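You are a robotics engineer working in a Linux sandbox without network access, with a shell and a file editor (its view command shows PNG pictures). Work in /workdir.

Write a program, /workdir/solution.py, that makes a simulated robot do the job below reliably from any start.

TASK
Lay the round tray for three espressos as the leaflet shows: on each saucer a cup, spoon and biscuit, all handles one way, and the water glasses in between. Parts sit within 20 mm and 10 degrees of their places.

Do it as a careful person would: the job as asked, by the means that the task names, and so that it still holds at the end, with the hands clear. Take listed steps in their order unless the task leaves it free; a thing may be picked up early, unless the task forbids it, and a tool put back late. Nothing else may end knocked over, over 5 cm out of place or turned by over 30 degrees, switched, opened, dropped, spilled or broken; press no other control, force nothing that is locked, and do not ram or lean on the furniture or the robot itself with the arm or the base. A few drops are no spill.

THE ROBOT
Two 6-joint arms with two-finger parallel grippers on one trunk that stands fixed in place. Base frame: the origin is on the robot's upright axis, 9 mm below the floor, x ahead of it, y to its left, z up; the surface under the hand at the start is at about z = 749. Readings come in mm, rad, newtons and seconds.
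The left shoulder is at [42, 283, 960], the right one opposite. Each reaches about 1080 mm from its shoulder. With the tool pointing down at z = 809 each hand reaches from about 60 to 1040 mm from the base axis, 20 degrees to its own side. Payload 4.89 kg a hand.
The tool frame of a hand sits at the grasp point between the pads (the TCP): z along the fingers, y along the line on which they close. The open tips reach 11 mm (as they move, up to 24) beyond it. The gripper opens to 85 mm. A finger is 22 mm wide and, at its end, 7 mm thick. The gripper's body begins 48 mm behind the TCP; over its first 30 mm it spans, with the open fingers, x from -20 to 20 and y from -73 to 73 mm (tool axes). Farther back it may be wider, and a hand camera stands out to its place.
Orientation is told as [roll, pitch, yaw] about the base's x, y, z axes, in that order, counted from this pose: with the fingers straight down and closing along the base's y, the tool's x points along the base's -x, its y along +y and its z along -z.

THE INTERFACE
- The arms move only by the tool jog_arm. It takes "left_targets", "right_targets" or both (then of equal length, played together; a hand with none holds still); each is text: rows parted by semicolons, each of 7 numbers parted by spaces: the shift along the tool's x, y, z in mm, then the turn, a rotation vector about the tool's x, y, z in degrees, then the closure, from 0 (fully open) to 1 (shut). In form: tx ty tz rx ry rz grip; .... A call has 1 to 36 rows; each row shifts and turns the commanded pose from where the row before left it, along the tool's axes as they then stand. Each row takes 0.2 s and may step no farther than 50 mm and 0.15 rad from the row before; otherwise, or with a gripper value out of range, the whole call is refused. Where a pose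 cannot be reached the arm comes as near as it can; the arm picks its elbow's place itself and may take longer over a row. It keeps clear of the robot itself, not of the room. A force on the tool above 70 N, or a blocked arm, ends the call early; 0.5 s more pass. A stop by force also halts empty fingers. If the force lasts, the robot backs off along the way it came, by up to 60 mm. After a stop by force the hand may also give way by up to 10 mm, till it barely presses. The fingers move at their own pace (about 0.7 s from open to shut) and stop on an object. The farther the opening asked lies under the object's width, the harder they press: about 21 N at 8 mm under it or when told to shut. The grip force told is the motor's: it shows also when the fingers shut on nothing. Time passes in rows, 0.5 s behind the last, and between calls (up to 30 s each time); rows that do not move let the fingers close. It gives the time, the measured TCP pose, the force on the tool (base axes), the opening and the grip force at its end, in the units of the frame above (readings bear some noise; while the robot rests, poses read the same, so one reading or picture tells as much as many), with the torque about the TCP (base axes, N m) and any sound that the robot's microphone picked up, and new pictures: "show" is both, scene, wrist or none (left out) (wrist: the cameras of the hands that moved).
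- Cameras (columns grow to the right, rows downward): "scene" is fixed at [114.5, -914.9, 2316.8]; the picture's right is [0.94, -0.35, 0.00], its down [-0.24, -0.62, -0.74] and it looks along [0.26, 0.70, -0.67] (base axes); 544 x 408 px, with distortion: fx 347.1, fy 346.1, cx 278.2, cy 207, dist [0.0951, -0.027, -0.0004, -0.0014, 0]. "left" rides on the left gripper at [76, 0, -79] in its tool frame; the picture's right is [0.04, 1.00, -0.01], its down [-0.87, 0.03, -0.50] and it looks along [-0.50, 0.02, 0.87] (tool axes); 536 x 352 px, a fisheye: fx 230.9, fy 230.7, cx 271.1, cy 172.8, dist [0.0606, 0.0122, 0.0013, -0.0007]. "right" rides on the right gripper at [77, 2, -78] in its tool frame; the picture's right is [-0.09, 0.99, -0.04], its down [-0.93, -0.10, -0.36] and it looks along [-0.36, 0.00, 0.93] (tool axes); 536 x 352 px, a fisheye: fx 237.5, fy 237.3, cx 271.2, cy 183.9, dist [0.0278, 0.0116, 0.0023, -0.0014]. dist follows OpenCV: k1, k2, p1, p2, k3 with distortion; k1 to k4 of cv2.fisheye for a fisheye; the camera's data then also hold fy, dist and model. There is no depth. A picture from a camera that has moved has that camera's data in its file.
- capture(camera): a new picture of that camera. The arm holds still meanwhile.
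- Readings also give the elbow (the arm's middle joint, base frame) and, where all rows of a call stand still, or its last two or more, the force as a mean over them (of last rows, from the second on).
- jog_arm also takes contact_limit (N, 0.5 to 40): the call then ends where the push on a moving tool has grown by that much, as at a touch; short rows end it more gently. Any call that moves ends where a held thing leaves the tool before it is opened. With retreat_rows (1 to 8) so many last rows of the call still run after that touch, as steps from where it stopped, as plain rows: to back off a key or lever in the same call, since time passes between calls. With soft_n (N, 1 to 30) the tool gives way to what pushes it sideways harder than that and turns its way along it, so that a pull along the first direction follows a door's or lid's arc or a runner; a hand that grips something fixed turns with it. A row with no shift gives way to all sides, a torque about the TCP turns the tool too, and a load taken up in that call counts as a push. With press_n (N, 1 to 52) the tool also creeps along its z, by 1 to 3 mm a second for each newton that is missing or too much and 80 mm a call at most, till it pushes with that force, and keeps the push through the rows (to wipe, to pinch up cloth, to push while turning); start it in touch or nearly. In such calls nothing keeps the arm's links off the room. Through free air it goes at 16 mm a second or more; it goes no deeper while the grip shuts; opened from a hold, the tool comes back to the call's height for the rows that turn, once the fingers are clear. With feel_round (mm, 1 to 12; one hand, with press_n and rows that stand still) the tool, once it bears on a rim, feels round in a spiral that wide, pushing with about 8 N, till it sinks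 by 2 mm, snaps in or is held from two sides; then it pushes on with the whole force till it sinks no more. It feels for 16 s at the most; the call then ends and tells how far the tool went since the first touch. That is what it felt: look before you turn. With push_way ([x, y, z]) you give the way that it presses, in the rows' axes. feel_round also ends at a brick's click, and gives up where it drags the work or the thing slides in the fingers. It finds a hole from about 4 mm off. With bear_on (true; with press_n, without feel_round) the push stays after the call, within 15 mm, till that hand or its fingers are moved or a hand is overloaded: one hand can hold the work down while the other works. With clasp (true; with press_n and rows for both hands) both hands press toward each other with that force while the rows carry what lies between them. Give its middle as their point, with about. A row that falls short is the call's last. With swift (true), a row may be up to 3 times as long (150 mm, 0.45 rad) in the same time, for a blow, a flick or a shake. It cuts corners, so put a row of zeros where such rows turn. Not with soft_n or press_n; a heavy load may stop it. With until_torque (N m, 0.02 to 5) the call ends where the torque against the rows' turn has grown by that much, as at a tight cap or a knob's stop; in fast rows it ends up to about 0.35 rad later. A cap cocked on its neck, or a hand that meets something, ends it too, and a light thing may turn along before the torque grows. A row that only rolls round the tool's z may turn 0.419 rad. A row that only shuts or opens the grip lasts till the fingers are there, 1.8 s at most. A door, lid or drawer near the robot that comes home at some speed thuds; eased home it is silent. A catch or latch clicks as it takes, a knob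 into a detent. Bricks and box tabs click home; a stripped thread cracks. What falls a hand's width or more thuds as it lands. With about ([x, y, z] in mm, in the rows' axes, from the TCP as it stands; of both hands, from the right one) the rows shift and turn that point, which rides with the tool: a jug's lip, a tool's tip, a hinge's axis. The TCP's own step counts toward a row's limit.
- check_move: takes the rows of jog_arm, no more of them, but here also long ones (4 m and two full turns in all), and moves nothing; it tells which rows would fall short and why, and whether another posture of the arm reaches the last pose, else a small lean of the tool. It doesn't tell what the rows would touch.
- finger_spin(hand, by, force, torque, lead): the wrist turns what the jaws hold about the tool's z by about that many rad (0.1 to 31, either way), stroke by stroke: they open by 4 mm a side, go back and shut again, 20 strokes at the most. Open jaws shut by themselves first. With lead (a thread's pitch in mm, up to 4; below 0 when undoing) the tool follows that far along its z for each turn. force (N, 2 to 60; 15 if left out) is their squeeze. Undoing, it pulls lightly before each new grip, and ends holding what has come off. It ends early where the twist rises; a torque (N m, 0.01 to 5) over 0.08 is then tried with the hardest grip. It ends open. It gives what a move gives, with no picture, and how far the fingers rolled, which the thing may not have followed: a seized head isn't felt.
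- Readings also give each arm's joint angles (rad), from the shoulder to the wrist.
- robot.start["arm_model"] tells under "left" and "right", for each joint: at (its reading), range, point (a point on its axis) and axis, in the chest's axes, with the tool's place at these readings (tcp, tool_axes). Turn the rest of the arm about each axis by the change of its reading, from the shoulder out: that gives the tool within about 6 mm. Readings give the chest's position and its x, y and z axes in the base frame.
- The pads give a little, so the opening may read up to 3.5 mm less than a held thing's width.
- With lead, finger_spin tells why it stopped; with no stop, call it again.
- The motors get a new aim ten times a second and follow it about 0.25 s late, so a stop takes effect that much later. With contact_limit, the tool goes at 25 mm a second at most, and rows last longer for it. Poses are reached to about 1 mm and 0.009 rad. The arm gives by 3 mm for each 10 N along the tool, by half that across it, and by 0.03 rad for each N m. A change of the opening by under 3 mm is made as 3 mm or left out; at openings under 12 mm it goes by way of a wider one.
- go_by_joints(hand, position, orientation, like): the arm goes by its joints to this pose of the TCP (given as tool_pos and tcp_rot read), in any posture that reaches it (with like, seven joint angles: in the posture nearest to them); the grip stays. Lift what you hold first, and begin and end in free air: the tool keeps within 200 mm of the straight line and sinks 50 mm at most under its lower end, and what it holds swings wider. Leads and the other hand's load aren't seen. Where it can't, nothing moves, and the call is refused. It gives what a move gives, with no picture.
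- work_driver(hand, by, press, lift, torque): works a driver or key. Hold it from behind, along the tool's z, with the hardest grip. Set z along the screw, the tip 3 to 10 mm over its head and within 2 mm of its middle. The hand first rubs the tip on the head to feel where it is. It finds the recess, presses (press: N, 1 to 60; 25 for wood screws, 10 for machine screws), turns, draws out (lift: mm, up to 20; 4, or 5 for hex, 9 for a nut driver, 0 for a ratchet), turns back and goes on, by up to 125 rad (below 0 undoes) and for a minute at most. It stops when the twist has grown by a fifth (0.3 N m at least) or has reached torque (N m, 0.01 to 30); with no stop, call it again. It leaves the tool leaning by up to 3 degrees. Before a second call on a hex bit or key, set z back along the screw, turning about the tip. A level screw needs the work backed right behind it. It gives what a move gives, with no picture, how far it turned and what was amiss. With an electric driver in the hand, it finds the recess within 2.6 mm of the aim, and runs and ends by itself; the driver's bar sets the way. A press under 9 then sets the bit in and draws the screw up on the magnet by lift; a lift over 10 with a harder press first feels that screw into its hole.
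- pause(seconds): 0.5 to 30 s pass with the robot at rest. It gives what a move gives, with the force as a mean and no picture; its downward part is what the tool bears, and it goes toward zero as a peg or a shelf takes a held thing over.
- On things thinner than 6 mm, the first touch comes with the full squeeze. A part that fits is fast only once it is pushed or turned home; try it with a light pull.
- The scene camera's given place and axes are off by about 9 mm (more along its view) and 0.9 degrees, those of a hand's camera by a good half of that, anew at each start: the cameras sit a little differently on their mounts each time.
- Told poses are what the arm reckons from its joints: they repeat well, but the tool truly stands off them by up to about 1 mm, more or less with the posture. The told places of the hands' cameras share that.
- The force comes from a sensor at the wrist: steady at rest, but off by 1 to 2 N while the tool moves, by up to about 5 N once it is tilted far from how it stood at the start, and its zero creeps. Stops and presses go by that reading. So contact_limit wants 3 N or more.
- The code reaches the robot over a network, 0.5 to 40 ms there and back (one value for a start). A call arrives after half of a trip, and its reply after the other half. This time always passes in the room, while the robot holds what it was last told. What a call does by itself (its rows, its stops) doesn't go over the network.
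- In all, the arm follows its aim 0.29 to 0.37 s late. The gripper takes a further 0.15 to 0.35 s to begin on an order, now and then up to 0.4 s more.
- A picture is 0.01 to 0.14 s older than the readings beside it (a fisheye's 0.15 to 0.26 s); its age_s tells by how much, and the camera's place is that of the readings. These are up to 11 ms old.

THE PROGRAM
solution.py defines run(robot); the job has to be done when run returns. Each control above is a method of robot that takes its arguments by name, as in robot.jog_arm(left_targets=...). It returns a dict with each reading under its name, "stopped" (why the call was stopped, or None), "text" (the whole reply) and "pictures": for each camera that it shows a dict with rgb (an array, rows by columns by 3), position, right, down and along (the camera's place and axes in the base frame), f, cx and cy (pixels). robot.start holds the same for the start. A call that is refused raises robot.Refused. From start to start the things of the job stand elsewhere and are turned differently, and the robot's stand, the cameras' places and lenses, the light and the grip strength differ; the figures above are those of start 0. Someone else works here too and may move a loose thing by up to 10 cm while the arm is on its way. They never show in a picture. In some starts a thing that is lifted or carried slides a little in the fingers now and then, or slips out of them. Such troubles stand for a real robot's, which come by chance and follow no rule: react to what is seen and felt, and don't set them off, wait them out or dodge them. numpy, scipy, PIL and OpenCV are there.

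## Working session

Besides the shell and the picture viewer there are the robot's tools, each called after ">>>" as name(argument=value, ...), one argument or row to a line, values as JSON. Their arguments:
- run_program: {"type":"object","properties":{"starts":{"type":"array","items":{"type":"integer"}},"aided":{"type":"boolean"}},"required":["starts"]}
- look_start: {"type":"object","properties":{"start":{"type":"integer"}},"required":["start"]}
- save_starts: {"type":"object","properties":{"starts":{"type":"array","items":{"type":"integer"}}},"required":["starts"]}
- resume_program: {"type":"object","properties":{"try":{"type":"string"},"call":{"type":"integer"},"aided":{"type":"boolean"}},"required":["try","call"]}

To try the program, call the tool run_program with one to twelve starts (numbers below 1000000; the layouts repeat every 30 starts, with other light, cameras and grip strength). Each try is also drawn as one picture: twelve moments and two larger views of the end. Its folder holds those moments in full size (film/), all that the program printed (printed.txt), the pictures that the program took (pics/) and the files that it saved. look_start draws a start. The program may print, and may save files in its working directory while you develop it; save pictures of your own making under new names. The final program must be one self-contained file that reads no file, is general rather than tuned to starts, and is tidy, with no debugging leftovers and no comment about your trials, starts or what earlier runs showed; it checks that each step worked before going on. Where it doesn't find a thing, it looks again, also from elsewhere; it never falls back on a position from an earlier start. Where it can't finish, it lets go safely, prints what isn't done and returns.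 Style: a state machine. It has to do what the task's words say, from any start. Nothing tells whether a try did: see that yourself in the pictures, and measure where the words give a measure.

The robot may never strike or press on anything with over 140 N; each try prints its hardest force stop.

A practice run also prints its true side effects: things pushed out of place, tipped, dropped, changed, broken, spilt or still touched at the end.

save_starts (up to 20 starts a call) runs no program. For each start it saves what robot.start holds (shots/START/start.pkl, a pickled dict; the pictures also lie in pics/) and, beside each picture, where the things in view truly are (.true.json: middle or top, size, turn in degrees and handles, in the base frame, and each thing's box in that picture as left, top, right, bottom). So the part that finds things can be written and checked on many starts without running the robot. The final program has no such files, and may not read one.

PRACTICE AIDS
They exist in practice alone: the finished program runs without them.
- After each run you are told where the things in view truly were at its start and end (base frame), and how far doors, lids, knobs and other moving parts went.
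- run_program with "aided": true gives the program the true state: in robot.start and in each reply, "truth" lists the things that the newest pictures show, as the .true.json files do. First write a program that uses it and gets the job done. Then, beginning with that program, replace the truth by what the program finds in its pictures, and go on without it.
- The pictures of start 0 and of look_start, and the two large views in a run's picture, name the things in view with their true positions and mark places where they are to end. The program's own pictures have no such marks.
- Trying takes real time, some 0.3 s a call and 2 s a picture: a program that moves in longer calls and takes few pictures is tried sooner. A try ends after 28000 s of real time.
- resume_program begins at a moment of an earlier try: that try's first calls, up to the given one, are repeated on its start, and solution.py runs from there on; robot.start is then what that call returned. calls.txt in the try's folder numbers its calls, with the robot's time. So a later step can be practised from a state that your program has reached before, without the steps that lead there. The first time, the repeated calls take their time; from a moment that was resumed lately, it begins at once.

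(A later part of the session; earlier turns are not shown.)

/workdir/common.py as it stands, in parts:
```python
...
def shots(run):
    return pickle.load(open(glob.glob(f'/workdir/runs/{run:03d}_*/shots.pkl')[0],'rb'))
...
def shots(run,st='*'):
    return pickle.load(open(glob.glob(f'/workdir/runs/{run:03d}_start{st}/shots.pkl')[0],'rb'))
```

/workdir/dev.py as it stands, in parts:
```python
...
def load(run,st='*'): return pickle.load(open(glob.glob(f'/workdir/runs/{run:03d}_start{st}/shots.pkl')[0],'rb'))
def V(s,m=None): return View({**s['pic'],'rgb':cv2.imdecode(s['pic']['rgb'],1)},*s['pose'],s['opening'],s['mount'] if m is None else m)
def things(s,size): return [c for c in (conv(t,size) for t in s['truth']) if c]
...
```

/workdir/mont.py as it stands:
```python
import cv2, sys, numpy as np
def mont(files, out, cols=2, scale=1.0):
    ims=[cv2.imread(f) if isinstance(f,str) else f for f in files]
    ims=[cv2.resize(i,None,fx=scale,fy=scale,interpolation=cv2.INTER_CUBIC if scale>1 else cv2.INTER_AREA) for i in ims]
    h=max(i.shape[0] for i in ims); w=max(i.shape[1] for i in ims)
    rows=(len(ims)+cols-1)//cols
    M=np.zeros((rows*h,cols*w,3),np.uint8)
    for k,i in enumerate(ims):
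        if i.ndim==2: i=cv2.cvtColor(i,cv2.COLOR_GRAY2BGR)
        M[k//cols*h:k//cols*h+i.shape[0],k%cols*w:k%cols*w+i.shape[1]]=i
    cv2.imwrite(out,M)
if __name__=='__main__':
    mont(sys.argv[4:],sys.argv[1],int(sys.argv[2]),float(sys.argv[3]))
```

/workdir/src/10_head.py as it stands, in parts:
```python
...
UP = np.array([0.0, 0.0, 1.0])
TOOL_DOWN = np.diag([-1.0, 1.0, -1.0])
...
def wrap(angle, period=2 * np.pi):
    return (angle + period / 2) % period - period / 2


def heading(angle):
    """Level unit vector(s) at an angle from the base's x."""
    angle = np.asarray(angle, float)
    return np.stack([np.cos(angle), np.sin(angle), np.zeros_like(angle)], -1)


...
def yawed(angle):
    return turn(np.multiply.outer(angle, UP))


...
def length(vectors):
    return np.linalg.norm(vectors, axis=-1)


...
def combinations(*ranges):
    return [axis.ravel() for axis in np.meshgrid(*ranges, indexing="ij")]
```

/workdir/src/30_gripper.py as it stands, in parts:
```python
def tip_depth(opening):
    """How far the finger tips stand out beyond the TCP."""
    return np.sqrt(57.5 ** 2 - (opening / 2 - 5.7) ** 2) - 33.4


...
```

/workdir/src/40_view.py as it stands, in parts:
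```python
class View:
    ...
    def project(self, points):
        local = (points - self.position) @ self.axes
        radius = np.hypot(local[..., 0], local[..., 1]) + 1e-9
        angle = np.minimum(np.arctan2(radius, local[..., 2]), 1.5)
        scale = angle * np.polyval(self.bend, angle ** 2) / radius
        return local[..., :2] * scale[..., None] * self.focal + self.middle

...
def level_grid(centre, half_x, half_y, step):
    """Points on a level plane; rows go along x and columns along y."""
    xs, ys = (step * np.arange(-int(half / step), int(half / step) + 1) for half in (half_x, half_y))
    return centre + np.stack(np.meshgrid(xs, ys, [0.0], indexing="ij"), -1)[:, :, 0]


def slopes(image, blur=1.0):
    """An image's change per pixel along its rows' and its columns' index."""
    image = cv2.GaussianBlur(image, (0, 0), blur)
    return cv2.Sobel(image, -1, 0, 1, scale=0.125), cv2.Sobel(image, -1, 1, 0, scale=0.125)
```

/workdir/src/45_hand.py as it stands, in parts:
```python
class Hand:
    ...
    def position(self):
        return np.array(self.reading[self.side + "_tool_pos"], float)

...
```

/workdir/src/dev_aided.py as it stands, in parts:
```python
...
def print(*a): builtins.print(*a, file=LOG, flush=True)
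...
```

View /workdir/v/a.png

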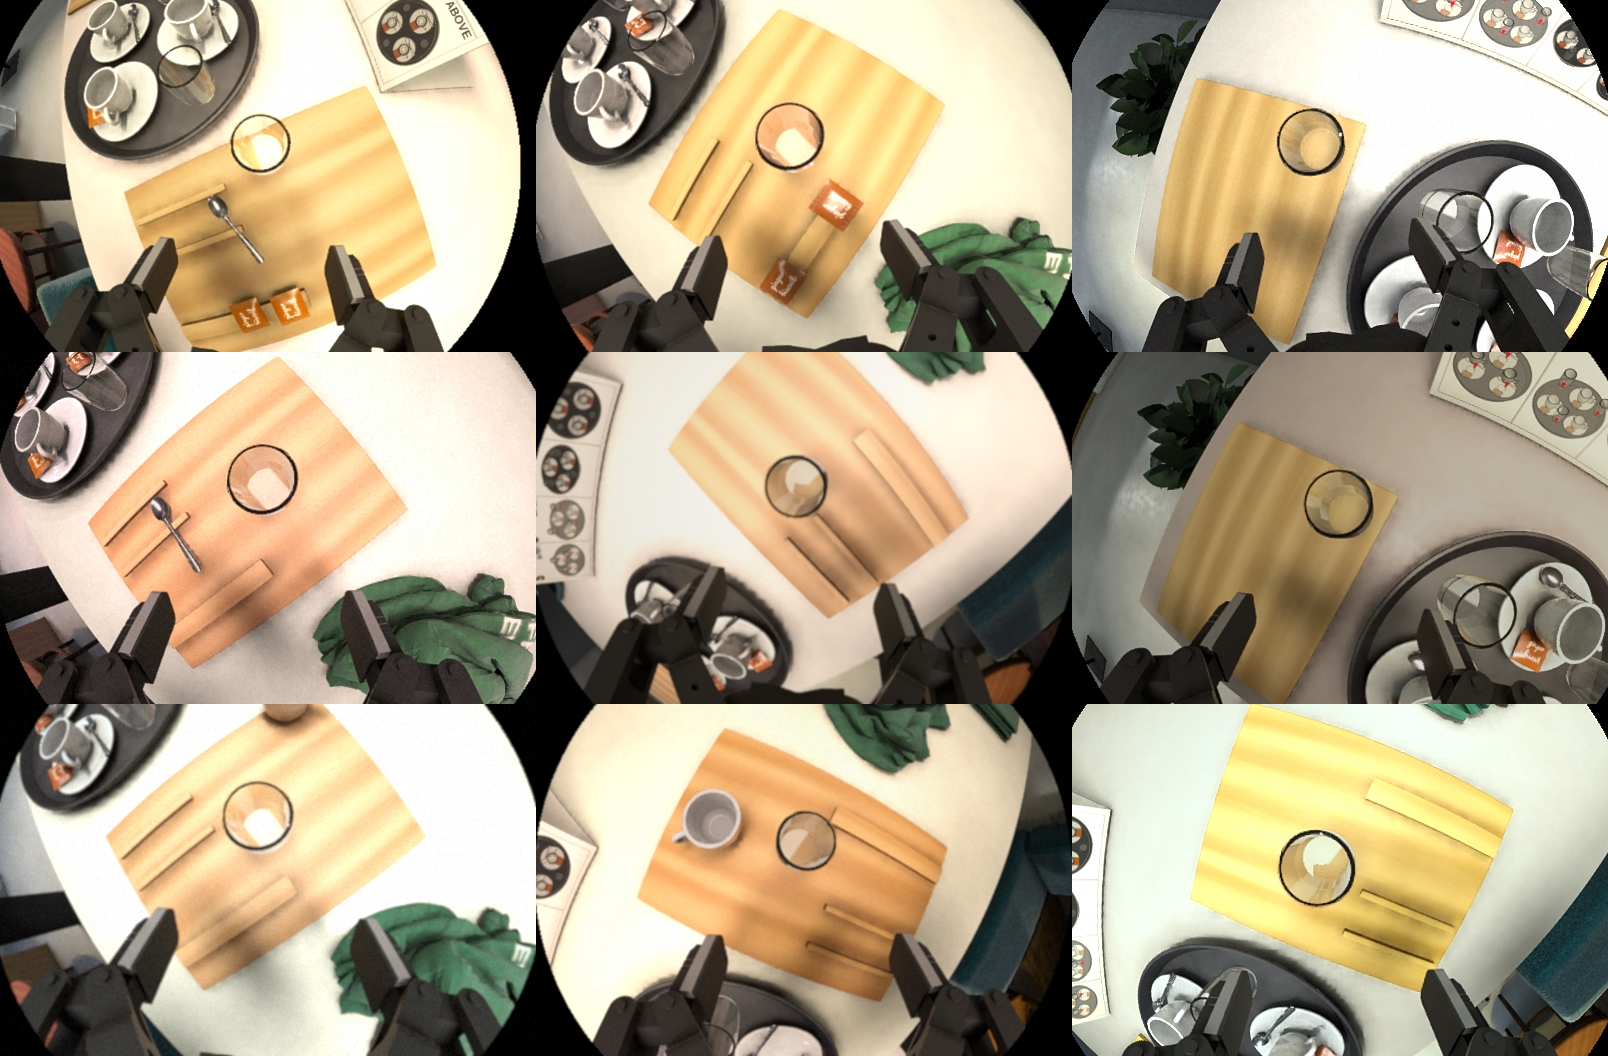

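```bash
cd /workdir && cat > src/60_things.py <<'E'


def oval(half_x, half_y, height, count, middle=0.0):
    """Points on a level ellipse, each followed by its outward normal."""
    spokes = heading((np.arange(count) + 0.5) * 2 * np.pi / count)
    normals = spokes * [half_y, half_x, 0]
    return np.hstack([spokes * [half_x, half_y, 0] + [middle, 0, height], normals / length(normals)[:, None]])


def both_sides(points, normal):
    """Points with their outward normal, and their mirror images."""
    edge = np.hstack([points, np.tile(normal, (len(points), 1))])
    return np.vstack([edge, edge * np.tile(1 - 2 * np.abs(normal), 2)])


def hole(outline):
    return outline * [1, 1, 1, -1, -1, -1]


class Thing:
    """A part, or a place for one. Its position is the middle of its foot; measures are nominal.

    symmetry: in how many turns about the upright it looks the same.
    OUTLINE, TINT: its edges, and the mix of log colours that is higher inside them than outside.
    heights: how far above the table its foot may be. sure: the match from which it counts as seen.
    POSTS: upright cylinders that cover it, as (x, y, top, radius, slope of a hollow top).
    pinch, bite, shifts: the point that the fingers take, how far their tips go beyond it, and how
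    far along the thing it may be moved. width, room: its width there, and the extra opening.
    azimuths, tilts, crosses: the hand's allowed turn about the upright, about the line on which
    the fingers close, and across that line, in degrees.
    slide: how far the fingers come in along themselves. span, sag: how far it stands out and hangs
    down when carried. drop: how high above its place it is let go.
    """

    symmetry, heights, sure = 1, (1, 6, 11, 16), 0.45
    bite, shifts, crosses, slide, sag, drop = 0.0, [0], [0], 0.0, 0.0, 0.5

    def __init__(self, position, yaw, size, pitch=0.0):
        self.position, self.yaw, self.size, self.pitch = np.array(position, float), yaw, size, pitch
        self.match = 0.0

    def at(self, points):
        return self.position + self.size * np.asarray(points, float) @ yawed(self.yaw).T

    def posts(self):
        posts = np.array(self.POSTS, float)
        return np.column_stack([self.at(posts[:, :3]), self.size * posts[:, 3], posts[:, 4]])

    def in_the_way(self):
        """Those of its posts that the hand which takes it has to keep off."""
        return np.zeros((0, 5))

    def distance(self, other):
        return length((self.position - other.position)[:2])

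    def angle(self, other):
        return np.degrees(abs(wrap(self.yaw - other.yaw, 2 * np.pi / self.symmetry)))

    @property
    def grip_width(self):
        return self.size * self.width

    @property
    def opening(self):
        return self.grip_width + self.room

    def grasps(self):
        """Tool poses in its own frame, and how awkward each is."""
        *angles, shift = combinations(self.azimuths, self.tilts, self.crosses, [0, 180], self.shifts)
        azimuth, tilt, cross, flip = np.radians(angles)
        axes = Rotation.from_euler("ZXY", np.column_stack([azimuth, cross, -tilt])).as_matrix()
        axes = axes @ yawed(flip) @ TOOL_DOWN
        tips = self.size * (self.pinch + np.outer(shift, [1, 0, self.pitch])) + self.bite * axes[:, :, 2]
        if not self.bite:
            # A flat thing is taken by the lower corner of the tips.
            tips += heading(azimuth) * (7 * np.tanh(3 * tilt))[:, None] + np.outer(11 * np.sin(tilt), UP)
        awkward = tilt ** 2 + 4 * (cross - cross.mean()) ** 2 + 0.01 * np.abs(shift)
        return tips - tip_depth(self.grip_width) * axes[:, :, 2], axes, awkward


class Saucer(Thing):
    name, symmetry = "saucer", 48
    OUTLINE, TINT, heights = oval(63, 63, 16.5, 72), (0, 0, 1), (2, 9)
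    POSTS = [(0, 0, 18, 63, 0.19)]
    pinch, bite, width, room = (0, -57.5, 20.5), 11.3, 6, 12
    azimuths, tilts, crosses = [0], [0], [48]
    slide, span, sag, drop = 30.0, 63, 42, 4.0


class Spoon(Thing):
    name, on_saucer, facing = "spoon", (40, -4, 16), 90
    OUTLINE = np.vstack([oval(15, 10, 7, 20, middle=34.5),
                         both_sides(np.linspace((-47, 3.9, 5.5), (17, 2.2, 5.5), 22), (0, 1, 0))])
    TINT, heights = (-1.7, 0, 0.7), (2, 9, 14, 19)
    POSTS = [(34, 0, 9, 13, 0)] + [(x, 0, 9, 4, 0) for x in range(-46, 20, 8)]
    pinch, shifts, width, room = (0, 0, 1.5), [0, -11, -22, -33], 6.5, 12
    azimuths, tilts, crosses = [0, 180], [15, 22, 30, 38], range(-24, 25, 4)
    span = 50


class Biscuit(Thing):
    name, symmetry, on_saucer, facing = "biscuit", 2, (-46.5, 0, 19), 90
    OUTLINE = np.vstack([both_sides(np.linspace((-19, 18.3, 4.5), (19, 18.3, 4.5), 14), (0, 1, 0)),
                         both_sides(np.linspace((22, -16, 4.5), (22, 16, 4.5), 12), (1, 0, 0))])
    TINT, heights = (1.5, -1.5, 0), (6, 17)
    POSTS = [(0, 0, 9, 19, 0)] + [(x, y, 8, 9, 0) for x in (-14, 14) for y in (-11, 0, 11)]
    pinch, width, room = (0, 0, -2.5), 44, 12
    azimuths, tilts = [90, 270], range(20, 51, 5)
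    span = 29


class Cup(Thing):
    name, on_saucer, facing = "cup", (0, 0, 10.7), -90
    OUTLINE, TINT = np.vstack([oval(29, 29, 54.5, 48), hole(oval(25.5, 25.5, 54.5, 48))]), (0, 0, 1)
    HANDLE = both_sides([(x, 3.5, 32 + 0.93 * np.sqrt(15 ** 2 - (x - 36) ** 2)) for x in range(32, 51, 2)], (0, 1, 0))
    POSTS = [(0, 0, 55, 30, 0), (33, 0, 51, 6, 0), (40, 0, 51, 6, 0), (47, 0, 50, 6, 0)]
    pinch, bite, width, room = (0, 0, 46), 10, 58, 12
    azimuths, tilts = range(0, 360, 10), range(0, 61, 5)
    span = 45

    def in_the_way(self):
        return self.posts()[1:]


class Glass(Thing):
    name, symmetry = "glass", 48
    OUTLINE, TINT = np.vstack([oval(26.8, 26.8, 74.5, 48), hole(oval(24.4, 24.4, 74.5, 48))]), (-0.5, -0.5, 0)
    heights = (0, 5, 10)
    POSTS = [(0, 0, 75, 27, 0)]
    pinch, bite, width, room = (0, 0, 64), 10, 53, 14
    azimuths, tilts = [0], range(0, 61, 5)
    span = 27


ORDER = (Saucer, Spoon, Biscuit, Cup, Glass)
E
cat > src/65_finder.py <<'E'


class Finder:
    """Finds things of one kind by matching their outline to the edges in some views."""

    STEP = 1.3

    def __init__(self, kind, size, views, cups=()):
        self.kind, self.size, self.views = kind, size, views
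        self.tints = [cv2.GaussianBlur(np.log(view.rgb + 12) @ np.float32(kind.TINT), (0, 0), 0.6) for view in views]
        self.clears = [view.clear.copy() for view in views]
        for view, clear in zip(views, self.clears):
            for cup in cups:
                body = cup.at(np.vstack([oval(30, 30, 55, 24), oval(24, 24, 10, 24)])[:, :3])
                cv2.fillConvexPoly(clear, cv2.convexHull(view.project(body).astype(np.int32)), 0)

    def sample(self, points):
        """For each view, the tint at a grid of points and whether they are in plain sight."""
        for view, tint, clear in zip(self.views, self.tints, self.clears):
            pixels = view.project(points).astype(np.float32)
            yield cv2.remap(tint, pixels, None, cv2.INTER_CUBIC), cv2.remap(clear, pixels, None, cv2.INTER_NEAREST)

    def edges(self, poses, outline):
        """By view, pose (x, y, z, yaw, pitch) and outline point: the tint's fall across and along it, and its weight."""
        points, normals = self.size * outline[:, :3], outline[:, 3:]
        probes = np.concatenate([points + 1.1 * way for way in (-normals, normals, -np.cross(UP, normals), np.cross(UP, normals))])
        placed = poses[:, None, :3] + probes @ yawed(poses[:, 3]).transpose(0, 2, 1)
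        placed[..., 2] += np.outer(poses[:, 4], probes[:, 0])
        tint, clear = np.array(list(self.sample(placed))).reshape(len(self.views), 2, len(poses), 4, -1).transpose(1, 3, 0, 2, 4)
        return tint[0] - tint[1], tint[2] - tint[3], clear[0] * clear[1]

    def refine(self, thing, level=False):
        """The best match near a thing's pose; with level, at its height."""
        outline, kind = self.kind.OUTLINE, self.kind
        turns = {Spoon: 0.025, Biscuit: 0.05}.get(kind, 0)
        ranges = [1, 1, 0 if level else 3, turns, 0.05 if kind is Spoon and not level else 0]
        moves = np.column_stack(combinations(*[[0, -step, step] if step else [0] for step in ranges]))
        pose = np.array([*thing.position, thing.yaw, thing.pitch])
        weights = self.edges(pose[None], outline)[2]
        total = max(weights.sum(), 0.4 * weights.size)
        for scale in (1, 1, 1, 0.5, 0.5, 0.25, 0.25, 0.12):
            poses = pose + scale * moves
            across, along, _ = self.edges(poses, outline)
            sharpness = (weights * across / np.sqrt(np.hypot(across, along) + 0.05)).sum((0, 2)) / total
            pose = poses[np.argmax(sharpness - 0.3 * poses[:, 4] ** 2)]
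        across, along, _ = self.edges(pose[None], outline)
        found = kind(pose[:3], pose[3], self.size, pose[4])
        found.match = (weights * across / (np.hypot(across, 2 * along) + 0.04)).sum() / total
        found.in_sight = weights.mean()
        return found

    def handle_yaw(self, cup):
        """The way in which a cup's handle points."""
        yaws = np.radians(np.arange(0, 360, 1.0))
        poses = np.column_stack([np.tile(cup.position, (len(yaws), 1)), yaws, 0 * yaws])
        across, along, weights = self.edges(poses, Cup.HANDLE)
        sides = (weights * across / (np.hypot(across, 2 * along) + 0.12)).reshape(len(self.views), len(yaws), 2, -1).mean(-1)
        score = np.abs(sides.sum(-1)).sum(0)
        return yaws[score.argmax()]

    def candidates(self, centre, radius):
        """Rough poses at which the outline fits, round a point on the table."""
        kind, outline = self.kind, self.kind.OUTLINE
        yaws = np.radians({Spoon: np.arange(0, 360, 4), Biscuit: np.arange(0, 180, 7.5)}.get(kind, [0]))
        half = int(self.size * length(outline[:, :2]).max() / self.STEP) + 1
        grid = level_grid(centre, radius + half * self.STEP, radius + half * self.STEP, self.STEP)
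        best, poses = np.zeros(grid.shape[:2], np.float32), np.zeros((*grid.shape[:2], 2))
        for height in kind.heights:
            field, count = 0, 0
            for tint, clear in self.sample(grid + (height + self.size * outline[:, 2].mean()) * UP):
                slope = np.array(slopes(tint, 0.6))
                field, count = field - slope * clear / (np.hypot(*slope) + 0.025), count + clear
            field /= np.maximum(count, 1.3)
            for yaw in yaws:
                cells = np.round(self.size * outline[:, :3] @ yawed(yaw).T / self.STEP).astype(int) + half
                normals, score = outline[:, 3:] @ yawed(yaw).T / len(outline), 0
                for axis in (0, 1):
                    kernel = np.zeros((2 * half + 1, 2 * half + 1), np.float32)
                    np.add.at(kernel, (cells[:, 0], cells[:, 1]), normals[:, axis])
                    score = score + cv2.filter2D(field[axis], -1, kernel)
                poses[score > best] = height, yaw
                best = np.maximum(best, score)
        best[length(grid - centre) > radius] = 0
        for _ in range(5):
            cell = np.unravel_index(best.argmax(), best.shape)
            if best[cell] > 0.5 * kind.sure:
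                yield kind(grid[cell] + poses[cell][0] * UP, poses[cell][1], self.size)
            best[length(grid - grid[cell]) < 18] = 0
E
cat > t8.py <<'E'
from dev import *
from multiprocessing import Pool
cv2.setNumThreads(1)
kinds=[K for K in ORDER if K.name in sys.argv[1].split(',')]
def one(f):
    D=pickle.load(open(f,'rb')); z,size=D['tray'][0][2],D['tray'][2]; R=[]
    I=[i for i,s in enumerate(D['shots']) if s['tag']=='pair']; done=set()
    for i in I[::2]:
        ss=D['shots'][i:i+2]; c=np.append(ss[0]['target'][:2],z); T=things(ss[1],size); vs=None
        for K in kinds:
            near=[t for t in T if type(t) is K and length((t.position-c)[:2])<150]
            key=(K.name,tuple(np.round(c[:2]/30)),len([t for t in T if length((t.position-c)[:2])<150]))
            if key in done or (not near and (i//2)%3): continue
            done.add(key); vs=vs or [V(s) for s in ss]
            F=Finder(K,size,vs,[] if K in(Cup,Glass) else [t for t in T if type(t) is Cup])
            C=sorted([F.refine(k) for k in F.candidates(c,160)],key=lambda k:-k.match)
            for t in near:
                m=[k for k in C if k.distance(t)<8]; k=m[0] if m else F.refine(t)
                if K is Cup: k.yaw=F.handle_yaw(k)
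                R.append((K.name,'T' if m else 'M',f,i,k.match,k.in_sight,*((k.position-t.position)@yawed(t.yaw*(K in(Spoon,Cup)))),np.degrees(wrap(k.yaw-t.yaw,2*np.pi/K.symmetry)),length((t.position-c)[:2]),length((t.position-D['tray'][0])[:2])<180,*t.position))
            for k in C:
                d=min([k.distance(t) for t in T if type(t) is K],default=999)
                if d>25: R.append((K.name,'F',f,i,k.match,k.in_sight,d,0,k.position[2]-z,0,length((k.position-c)[:2]),0,*k.position))
    return R
if __name__=='__main__':
    t0=time.time()
    R=sum(Pool(2).map(one,sorted(glob.glob(sys.argv[2] if len(sys.argv)>2 else 'runs/01[126]_*/shots.pkl'))),[]); pickle.dump(R,open('v/R.pkl','wb'))
    np.set_printoptions(precision=2)
    for K in kinds:
        for on in (0,1):
            A=np.array([r[4:] for r in R if r[0]==K.name and r[1]=='T' and r[11]==on]); M=[r for r in R if r[0]==K.name and r[1]=='M' and r[11]==on]
            print(K.name,'tray' if on else 'board',len(A),'missed',[(round(float(r[4]),2),round(float(r[5]),2),round(r[10])) for r in M][:6],len(M),'match',np.percentile(A[:,0],[0,5,50]))
            A=A[A[:,6]<70]; print('    near',len(A),'minmatch',A[:,0].min().round(2),'mean',A[:,2:6].mean(0),'sd',A[:,2:6].std(0),'max',np.abs(A[:,2:6]).max(0))
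        print('    false',[(round(float(r[4]),2),round(r[6])) for r in sorted([r for r in R if r[0]==K.name and r[1]=='F'],key=lambda r:-r[4])[:6]])
    print(time.time()-t0)
E
OMP_NUM_THREADS=1 python t8.py saucer,spoon,biscuit,cup,glass
```

```text
Still running in the background as job /tmp/bash_jobs.1000/914f710d1cdc (pid 3225).
```

```bash
cd /workdir; cat /tmp/bash_jobs.1000/914f710d1cdc/rc; cat /tmp/bash_jobs.1000/914f710d1cdc/stdout | tail -60; tail -5 /tmp/bash_jobs.1000/914f710d1cdc/stderr; wc -l src/*
```

```text
   54 src/10_head.py
   76 src/20_arm.py
   26 src/30_gripper.py
   63 src/40_view.py
  101 src/45_hand.py
   90 src/50_tray.py
  135 src/60_things.py
   88 src/65_finder.py
   58 src/70_plan.py
   40 src/80_table.py
  195 src/90_job.py
   60 src/dev_aided.py
   26 src/dev_exp.py
   70 src/dev_survey.py
 1082 total
```

```bash
cd /workdir; cat src/10_head.py src/20_arm.py src/30_gripper.py src/40_view.py src/45_hand.py
```

```text
from collections import Counter, namedtuple

import cv2
import numpy as np
from scipy.optimize import least_squares
from scipy.spatial.transform import Rotation

UP = np.array([0.0, 0.0, 1.0])
TOOL_DOWN = np.diag([-1.0, 1.0, -1.0])
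FULL_OPENING = 85.0

# The tray at its nominal size; heights count from the table.
TRAY_RADIUS, TRAY_FLOOR, TRAY_RIM = 175.0, 5.0, 23.5
BOARD_TOP = 10.0


class Trouble(Exception):
    """A step did not go as planned."""


def wrap(angle, period=2 * np.pi):
    return (angle + period / 2) % period - period / 2


def heading(angle):
    """Level unit vector(s) at an angle from the base's x."""
    angle = np.asarray(angle, float)
    return np.stack([np.cos(angle), np.sin(angle), np.zeros_like(angle)], -1)


def turn(rotvec):
    return Rotation.from_rotvec(rotvec).as_matrix()


def yawed(angle):
    return turn(np.multiply.outer(angle, UP))


def rotvec_of(matrix):
    return Rotation.from_matrix(matrix).as_rotvec()


def length(vectors):
    return np.linalg.norm(vectors, axis=-1)


def dot(a, b):
    return np.sum(a * b, -1)


def combinations(*ranges):
    return [axis.ravel() for axis in np.meshgrid(*ranges, indexing="ij")]


class Arm:
    """Closed-form kinematics of one arm with its elbow up, worked out as for the right one."""

    ROLL_LIMIT = 2.9

    def __init__(self, model, chest):
        points = np.array(model["point"]) + chest
        self.base = points[0]
        self.mirror = np.array([1.0, -np.sign(self.base[1]), 1.0])
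        across = np.array(model["axis"][1])
        offsets = (points - self.base) @ across
        flat = points - np.outer(offsets, across)
        self.upper = length(flat[3] - flat[1])
        self.fore = length(flat[4] - flat[3])
        self.offset = abs(offsets[5])
        self.wrist = abs((points[6] - points[5]) @ model["axis"][5])
        self.tool = abs((model["tcp"] + chest - points[5]) @ model["axis"][6])

    def solve(self, position, axes):
        """For tool poses: reach to spare, the last joint's angle, the way out and the links' ends."""
        base = self.base * self.mirror
        x, z = axes[..., 0] * self.mirror, axes[..., 2] * self.mirror
        centre = position * self.mirror - self.tool * z
        away = centre - base
        pan = np.arctan2(away[..., 1], away[..., 0]) - np.arcsin(self.offset / length(away[..., :2]))
        out, across = heading(pan), heading(pan + np.pi / 2)
        link = np.cross(z, across)
        link /= length(link)[..., None]
        knuckle = centre - self.wrist * link
        cuff = knuckle - self.offset * across
        span = length(cuff - base)
        lift = np.arccos(np.clip((self.upper ** 2 + span ** 2 - self.fore ** 2) / (2 * self.upper * span), -1, 1))
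        rise = np.arcsin((cuff - base)[..., 2] / span) + lift
        elbow = base + self.upper * (out * np.cos(rise)[..., None] + UP * np.sin(rise)[..., None])
        roll = np.arctan2(dot(x, np.cross(link, z)), -dot(x, link))
        joints = np.stack([elbow, cuff, knuckle, centre], -2) * self.mirror
        return self.upper + self.fore - span, roll, out * self.mirror, joints

    def reaches(self, position, axes, spare=4.0):
        slack, roll, _, _ = self.solve(position, axes)
        return (slack >= spare) & (np.abs(roll) <= self.ROLL_LIMIT)

    def drawn_in(self, position, axes, spare=6.0):
        """The position, moved toward the shoulder as far as it takes to reach it."""
        for _ in range(6):
            slack, _, out, _ = self.solve(position, axes)
            position = position - out * np.maximum(spare - slack, 0)[..., None]
        return position

    def route(self, start, goal, level, count):
        """Poses from start to goal within the joints' ranges; with level, a load does not tilt."""
        share = np.linspace(0, 1, count)[:, None]
        leans, spins = [], []
        for _, axes in (start, goal):
            normal = np.cross(-UP, axes[:, 2])
            lean = normal * np.arccos(np.clip(-axes[2, 2], -1, 1)) / max(length(normal), 1e-9)
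            leans.append(lean)
            spins.append(rotvec_of(turn(-lean) @ axes @ TOOL_DOWN)[2])
        best = None
        for whole in (0, -2 * np.pi, 2 * np.pi):
            sweep = wrap(spins[1] - spins[0]) + whole
            swept = yawed(share[:, 0] * sweep)
            if level:
                lean = np.einsum("nij,nj->ni", swept, leans[0] + share * (yawed(-sweep) @ leans[1] - leans[0]))
            else:
                lean = leans[0] + share * (leans[1] - leans[0])
            axes = turn(lean) @ swept @ yawed(spins[0]) @ TOOL_DOWN
            positions = start[0] + share * (goal[0] - start[0])
            slack = self.solve(positions, axes)[0]
            positions = self.drawn_in(positions, axes, np.minimum(slack[0] + share[:, 0] * (slack[-1] - slack[0]), 20))
            jump = np.abs(np.diff(self.solve(positions, axes)[1])).max()
            if best is None or jump < best[0]:
                best = jump, positions, axes
        return best[1:]


def tip_depth(opening):
    """How far the finger tips stand out beyond the TCP."""
    return np.sqrt(57.5 ** 2 - (opening / 2 - 5.7) ** 2) - 33.4


def gripper_parts(opening):
    """Points on the surface of each convex part of the gripper, in the tool's frame."""
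    y, z = opening / 2, tip_depth(opening)
    crank_y, crank_z = 56 + 0.09 * opening, -64 - 0.28 * opening
    outlines = [
        (11, [(y, z), (y + 7.5, z), (y + 11.5, z - 14), (y + 15, z - 38), (y, z - 38)]),
        (14, [(y + 2, z - 38), (y + 15, z - 38), (y + 31, z - 46), (y + 31, z - 58), (y + 2, z - 50)]),
        (20, [(y + 3, z - 39), (y + 14, z - 42), (y + 14, z - 50), (20, -82), (8, -73)]),
        (14, [(y + 20, z - 48), (y + 31, z - 47), (crank_y + 7, crank_z + 7), (crank_y + 7, crank_z - 7), (30, -88)]),
        (38, [(0, -64), (38, -72), (42, -145), (0, -145)]),
    ]
    parts = []
    for half_width, corners in outlines:
        corners = np.array(corners)
        edge = np.concatenate([np.linspace(a, b, int(length(b - a) / (0.6 * half_width)) + 1, endpoint=False)
                               for a, b in zip(corners, np.roll(corners, -1, 0))])
        part = np.concatenate([np.insert(edge, 0, x, 1) for x in (-half_width, 0, half_width)])
        parts += [part, part * [1, -1, 1]]
    return parts


class View:
    """A picture of a hand's camera, with the geometry that ties it to the base frame."""

    WIDEST = np.radians(59)

    def __init__(self, picture, tool_position, tool_axes, opening, mount):
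        self.rgb = picture["rgb"].astype(np.float32)
        self.focal = np.array([picture["f"], picture["fy"]])
        self.middle = np.array([picture["cx"], picture["cy"]])
        self.bend = np.append(np.array(picture["dist"])[3::-1], 1.0)
        told_axes = np.stack([picture["right"], picture["down"], picture["along"]], 1)
        self.told = np.array(picture["position"], float), turn(rotvec_of(told_axes))
        self.remount(mount)
        hidden = np.zeros(self.rgb.shape[:2], np.uint8)
        for part in gripper_parts(opening):
            pixels = self.project(tool_position + part @ tool_axes.T)
            cv2.fillConvexPoly(hidden, cv2.convexHull(pixels.astype(np.int32)), 1)
        hidden = cv2.dilate(hidden, cv2.getStructuringElement(cv2.MORPH_ELLIPSE, (13, 13)))
        rows, columns = np.indices(hidden.shape)
        off_axis = length((np.stack([columns, rows], -1) - self.middle) / self.focal)
        in_lens = off_axis < self.WIDEST * np.polyval(self.bend, self.WIDEST ** 2)
        clear = (in_lens & (hidden == 0))[3:-3, 3:-3]
        self.clear = np.pad(clear, 3).astype(np.float32)

    def remount(self, mount):
        """Correct the told place by a shift and a turn, both in the camera's own axes."""
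        position, axes = self.told
        self.position = position + axes @ mount[:3]
        self.axes = axes @ turn(mount[3:])

    def project(self, points):
        local = (points - self.position) @ self.axes
        radius = np.hypot(local[..., 0], local[..., 1]) + 1e-9
        angle = np.minimum(np.arctan2(radius, local[..., 2]), 1.5)
        scale = angle * np.polyval(self.bend, angle ** 2) / radius
        return local[..., :2] * scale[..., None] * self.focal + self.middle

    def cast(self, pixels, height):
        """Where the rays through these pixels meet a level plane."""
        flat = (pixels - self.middle) / self.focal
        radius = angle = length(flat) + 1e-9
        for _ in range(10):
            angle = radius / np.polyval(self.bend, angle ** 2)
        rays = np.column_stack([flat * (np.sin(angle) / radius)[:, None], np.cos(angle)]) @ self.axes.T
        return self.position + rays * ((height - self.position[2]) / rays[:, 2])[:, None]

    def sample(self, points):
        """The colours at a grid of points, and which of them are in plain sight."""
        pixels = self.project(points).astype(np.float32)
        colours = cv2.remap(self.rgb, pixels, None, cv2.INTER_CUBIC, borderMode=cv2.BORDER_REPLICATE)
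        return np.maximum(colours, 0), cv2.remap(self.clear, pixels, None, cv2.INTER_NEAREST)


def level_grid(centre, half_x, half_y, step):
    """Points on a level plane; rows go along x and columns along y."""
    xs, ys = (step * np.arange(-int(half / step), int(half / step) + 1) for half in (half_x, half_y))
    return centre + np.stack(np.meshgrid(xs, ys, [0.0], indexing="ij"), -1)[:, :, 0]


def slopes(image, blur=1.0):
    """An image's change per pixel along its rows' and its columns' index."""
    image = cv2.GaussianBlur(image, (0, 0), blur)
    return cv2.Sobel(image, -1, 0, 1, scale=0.125), cv2.Sobel(image, -1, 1, 0, scale=0.125)


class Hand:
    """One arm with its gripper and its camera."""

    def __init__(self, robot, side):
        self.robot, self.side, self.reading = robot, side, robot.start
        self.arm = Arm(robot.start["arm_model"][side], np.array(robot.start["chest position"]))
        self.opening = FULL_OPENING
        self.mount = np.zeros(6)
        self.eye = (np.array(robot.start["pictures"][side]["position"]) - self.position) @ self.axes
        self.home = self.arm.base * [1, 1.9, 1] + [400, 0, 130]

    @property
    def position(self):
        return np.array(self.reading[self.side + "_tool_pos"], float)

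    @property
    def axes(self):
        return Rotation.from_euler("xyz", self.reading[self.side + "_tcp_rot"]).as_matrix() @ TOOL_DOWN

    @property
    def width(self):
        return self.reading[self.side + "_gripper_width"]

    def jog(self, steps, **options):
        """Play steps of shift and turn; tells why they were stopped, if so."""
        closure = 1 - self.opening / FULL_OPENING
        for first in range(0, len(steps), 36):
            rows = "; ".join(" ".join(f"{value:.4f}" for value in (*step, closure)) for step in steps[first:first + 36])
            self.reading = self.robot.jog_arm(**{self.side + "_targets": rows}, **options)
            if self.reading["stopped"]:
                break
        return self.reading["stopped"]

    def steps_to(self, position, axes, pace, level):
        """Steps to a pose that start and end gently; pace is the share of the top speed."""
        positions, frames = self.arm.route((self.position, self.axes), (position, axes), level, 800)
        effort = np.maximum(length(np.diff(positions, axis=0)) / 46,
                            length(rotvec_of(frames[1:] @ frames[:-1].transpose(0, 2, 1))) / 0.135)
        effort = np.append(0, np.cumsum(effort + 1e-9)) / pace
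        count = int(np.ceil(effort[-1])) + 2
        speeds = np.minimum(np.minimum(np.arange(count) + 1, count - np.arange(count)), 3)
        marks = np.append(0, np.cumsum(speeds)) * effort[-1] / speeds.sum()
        stops = np.round(np.interp(marks, effort, np.arange(len(effort)))).astype(int)
        return [[*(positions[b] - positions[a]) @ frames[a], *np.degrees(rotvec_of(frames[a].T @ frames[b]))]
                for a, b in zip(stops, stops[1:])]

    def move(self, position, axes, pace=1.0, level=False):
        """Go through free air."""
        stopped = self.jog(self.steps_to(position, axes, pace, level) + [np.zeros(6)])
        if stopped or length(self.position - position) > 12:
            raise Trouble(f"the {self.side} hand did not arrive: {stopped or 'out of reach'}")

    def feel(self, position, axes, force=4.0):
        """Go slowly until something is touched; tells how much of the way is left."""
        self.jog(self.steps_to(position, axes, 0.08, True), contact_limit=force)
        return length(self.position - position)

    def grip(self, opening):
        self.opening = float(np.clip(opening, 0, FULL_OPENING))
        self.jog(np.zeros((2, 6)))
        return self.width

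    def park(self):
        if length(self.position - self.home) > 20:
            self.move(self.home, TOOL_DOWN)

    def view(self):
        picture = self.robot.capture(camera=self.side)["pictures"][self.side]
        return View(picture, self.position, self.axes, min(self.width, FULL_OPENING), self.mount)

    def look(self, target, distance, lean=(0, 0), roll=None, aside=0.0):
        """View a point from above, along a line that leans forward and to the left as nearly as asked."""
        leans = np.radians(np.arange(-45, 46, 5))
        forward, left, spin = combinations(leans, leans, np.radians(np.arange(0, 360, 15)))
        sight = turn(np.stack([left, -forward, 0 * spin], -1))
        axes = sight @ yawed(spin) @ turn([0, 0.28, 0]) @ turn([aside, 0, 0]) @ TOOL_DOWN
        positions = target + distance * sight[:, :, 2] - axes @ self.eye
        rolls = self.arm.solve(positions, axes)[1]
        if roll is None:
            cost = 0.04 * np.abs(rolls - self.arm.solve(self.position, self.axes)[1])
        else:
            cost = 0.3 * np.abs(rolls - roll)
        cost += np.hypot(forward - lean[0], 3 * (left - lean[1]))
        cost[~self.arm.reaches(positions, axes, 15)] = np.inf
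        best = cost.argmin()
        if np.isinf(cost[best]):
            raise Trouble(f"the {self.side} hand cannot look there")
        self.opening = FULL_OPENING
        self.move(positions[best], axes[best])
        return self.view()

    def bulk(self, positions, axes, opening):
        """Middles and radii of balls that cover the gripper, the camera and the wrist in these poses."""
        gripper = np.concatenate(gripper_parts(opening))
        local = np.concatenate([gripper, [self.eye + [5, 0, -15], [0, 0, -170], [0, 0, -205]]])
        elbow, cuff, knuckle, centre = np.moveaxis(self.arm.solve(positions, axes)[3], -2, 0)
        wrist = np.stack([0.8 * cuff + 0.2 * elbow, cuff, knuckle, centre], -2)
        middles = np.concatenate([positions[:, None] + local @ axes.transpose(0, 2, 1), wrist], 1)
        return middles, np.concatenate([np.zeros(len(gripper)), [32, 45, 45, 55, 70, 70, 70]])
```

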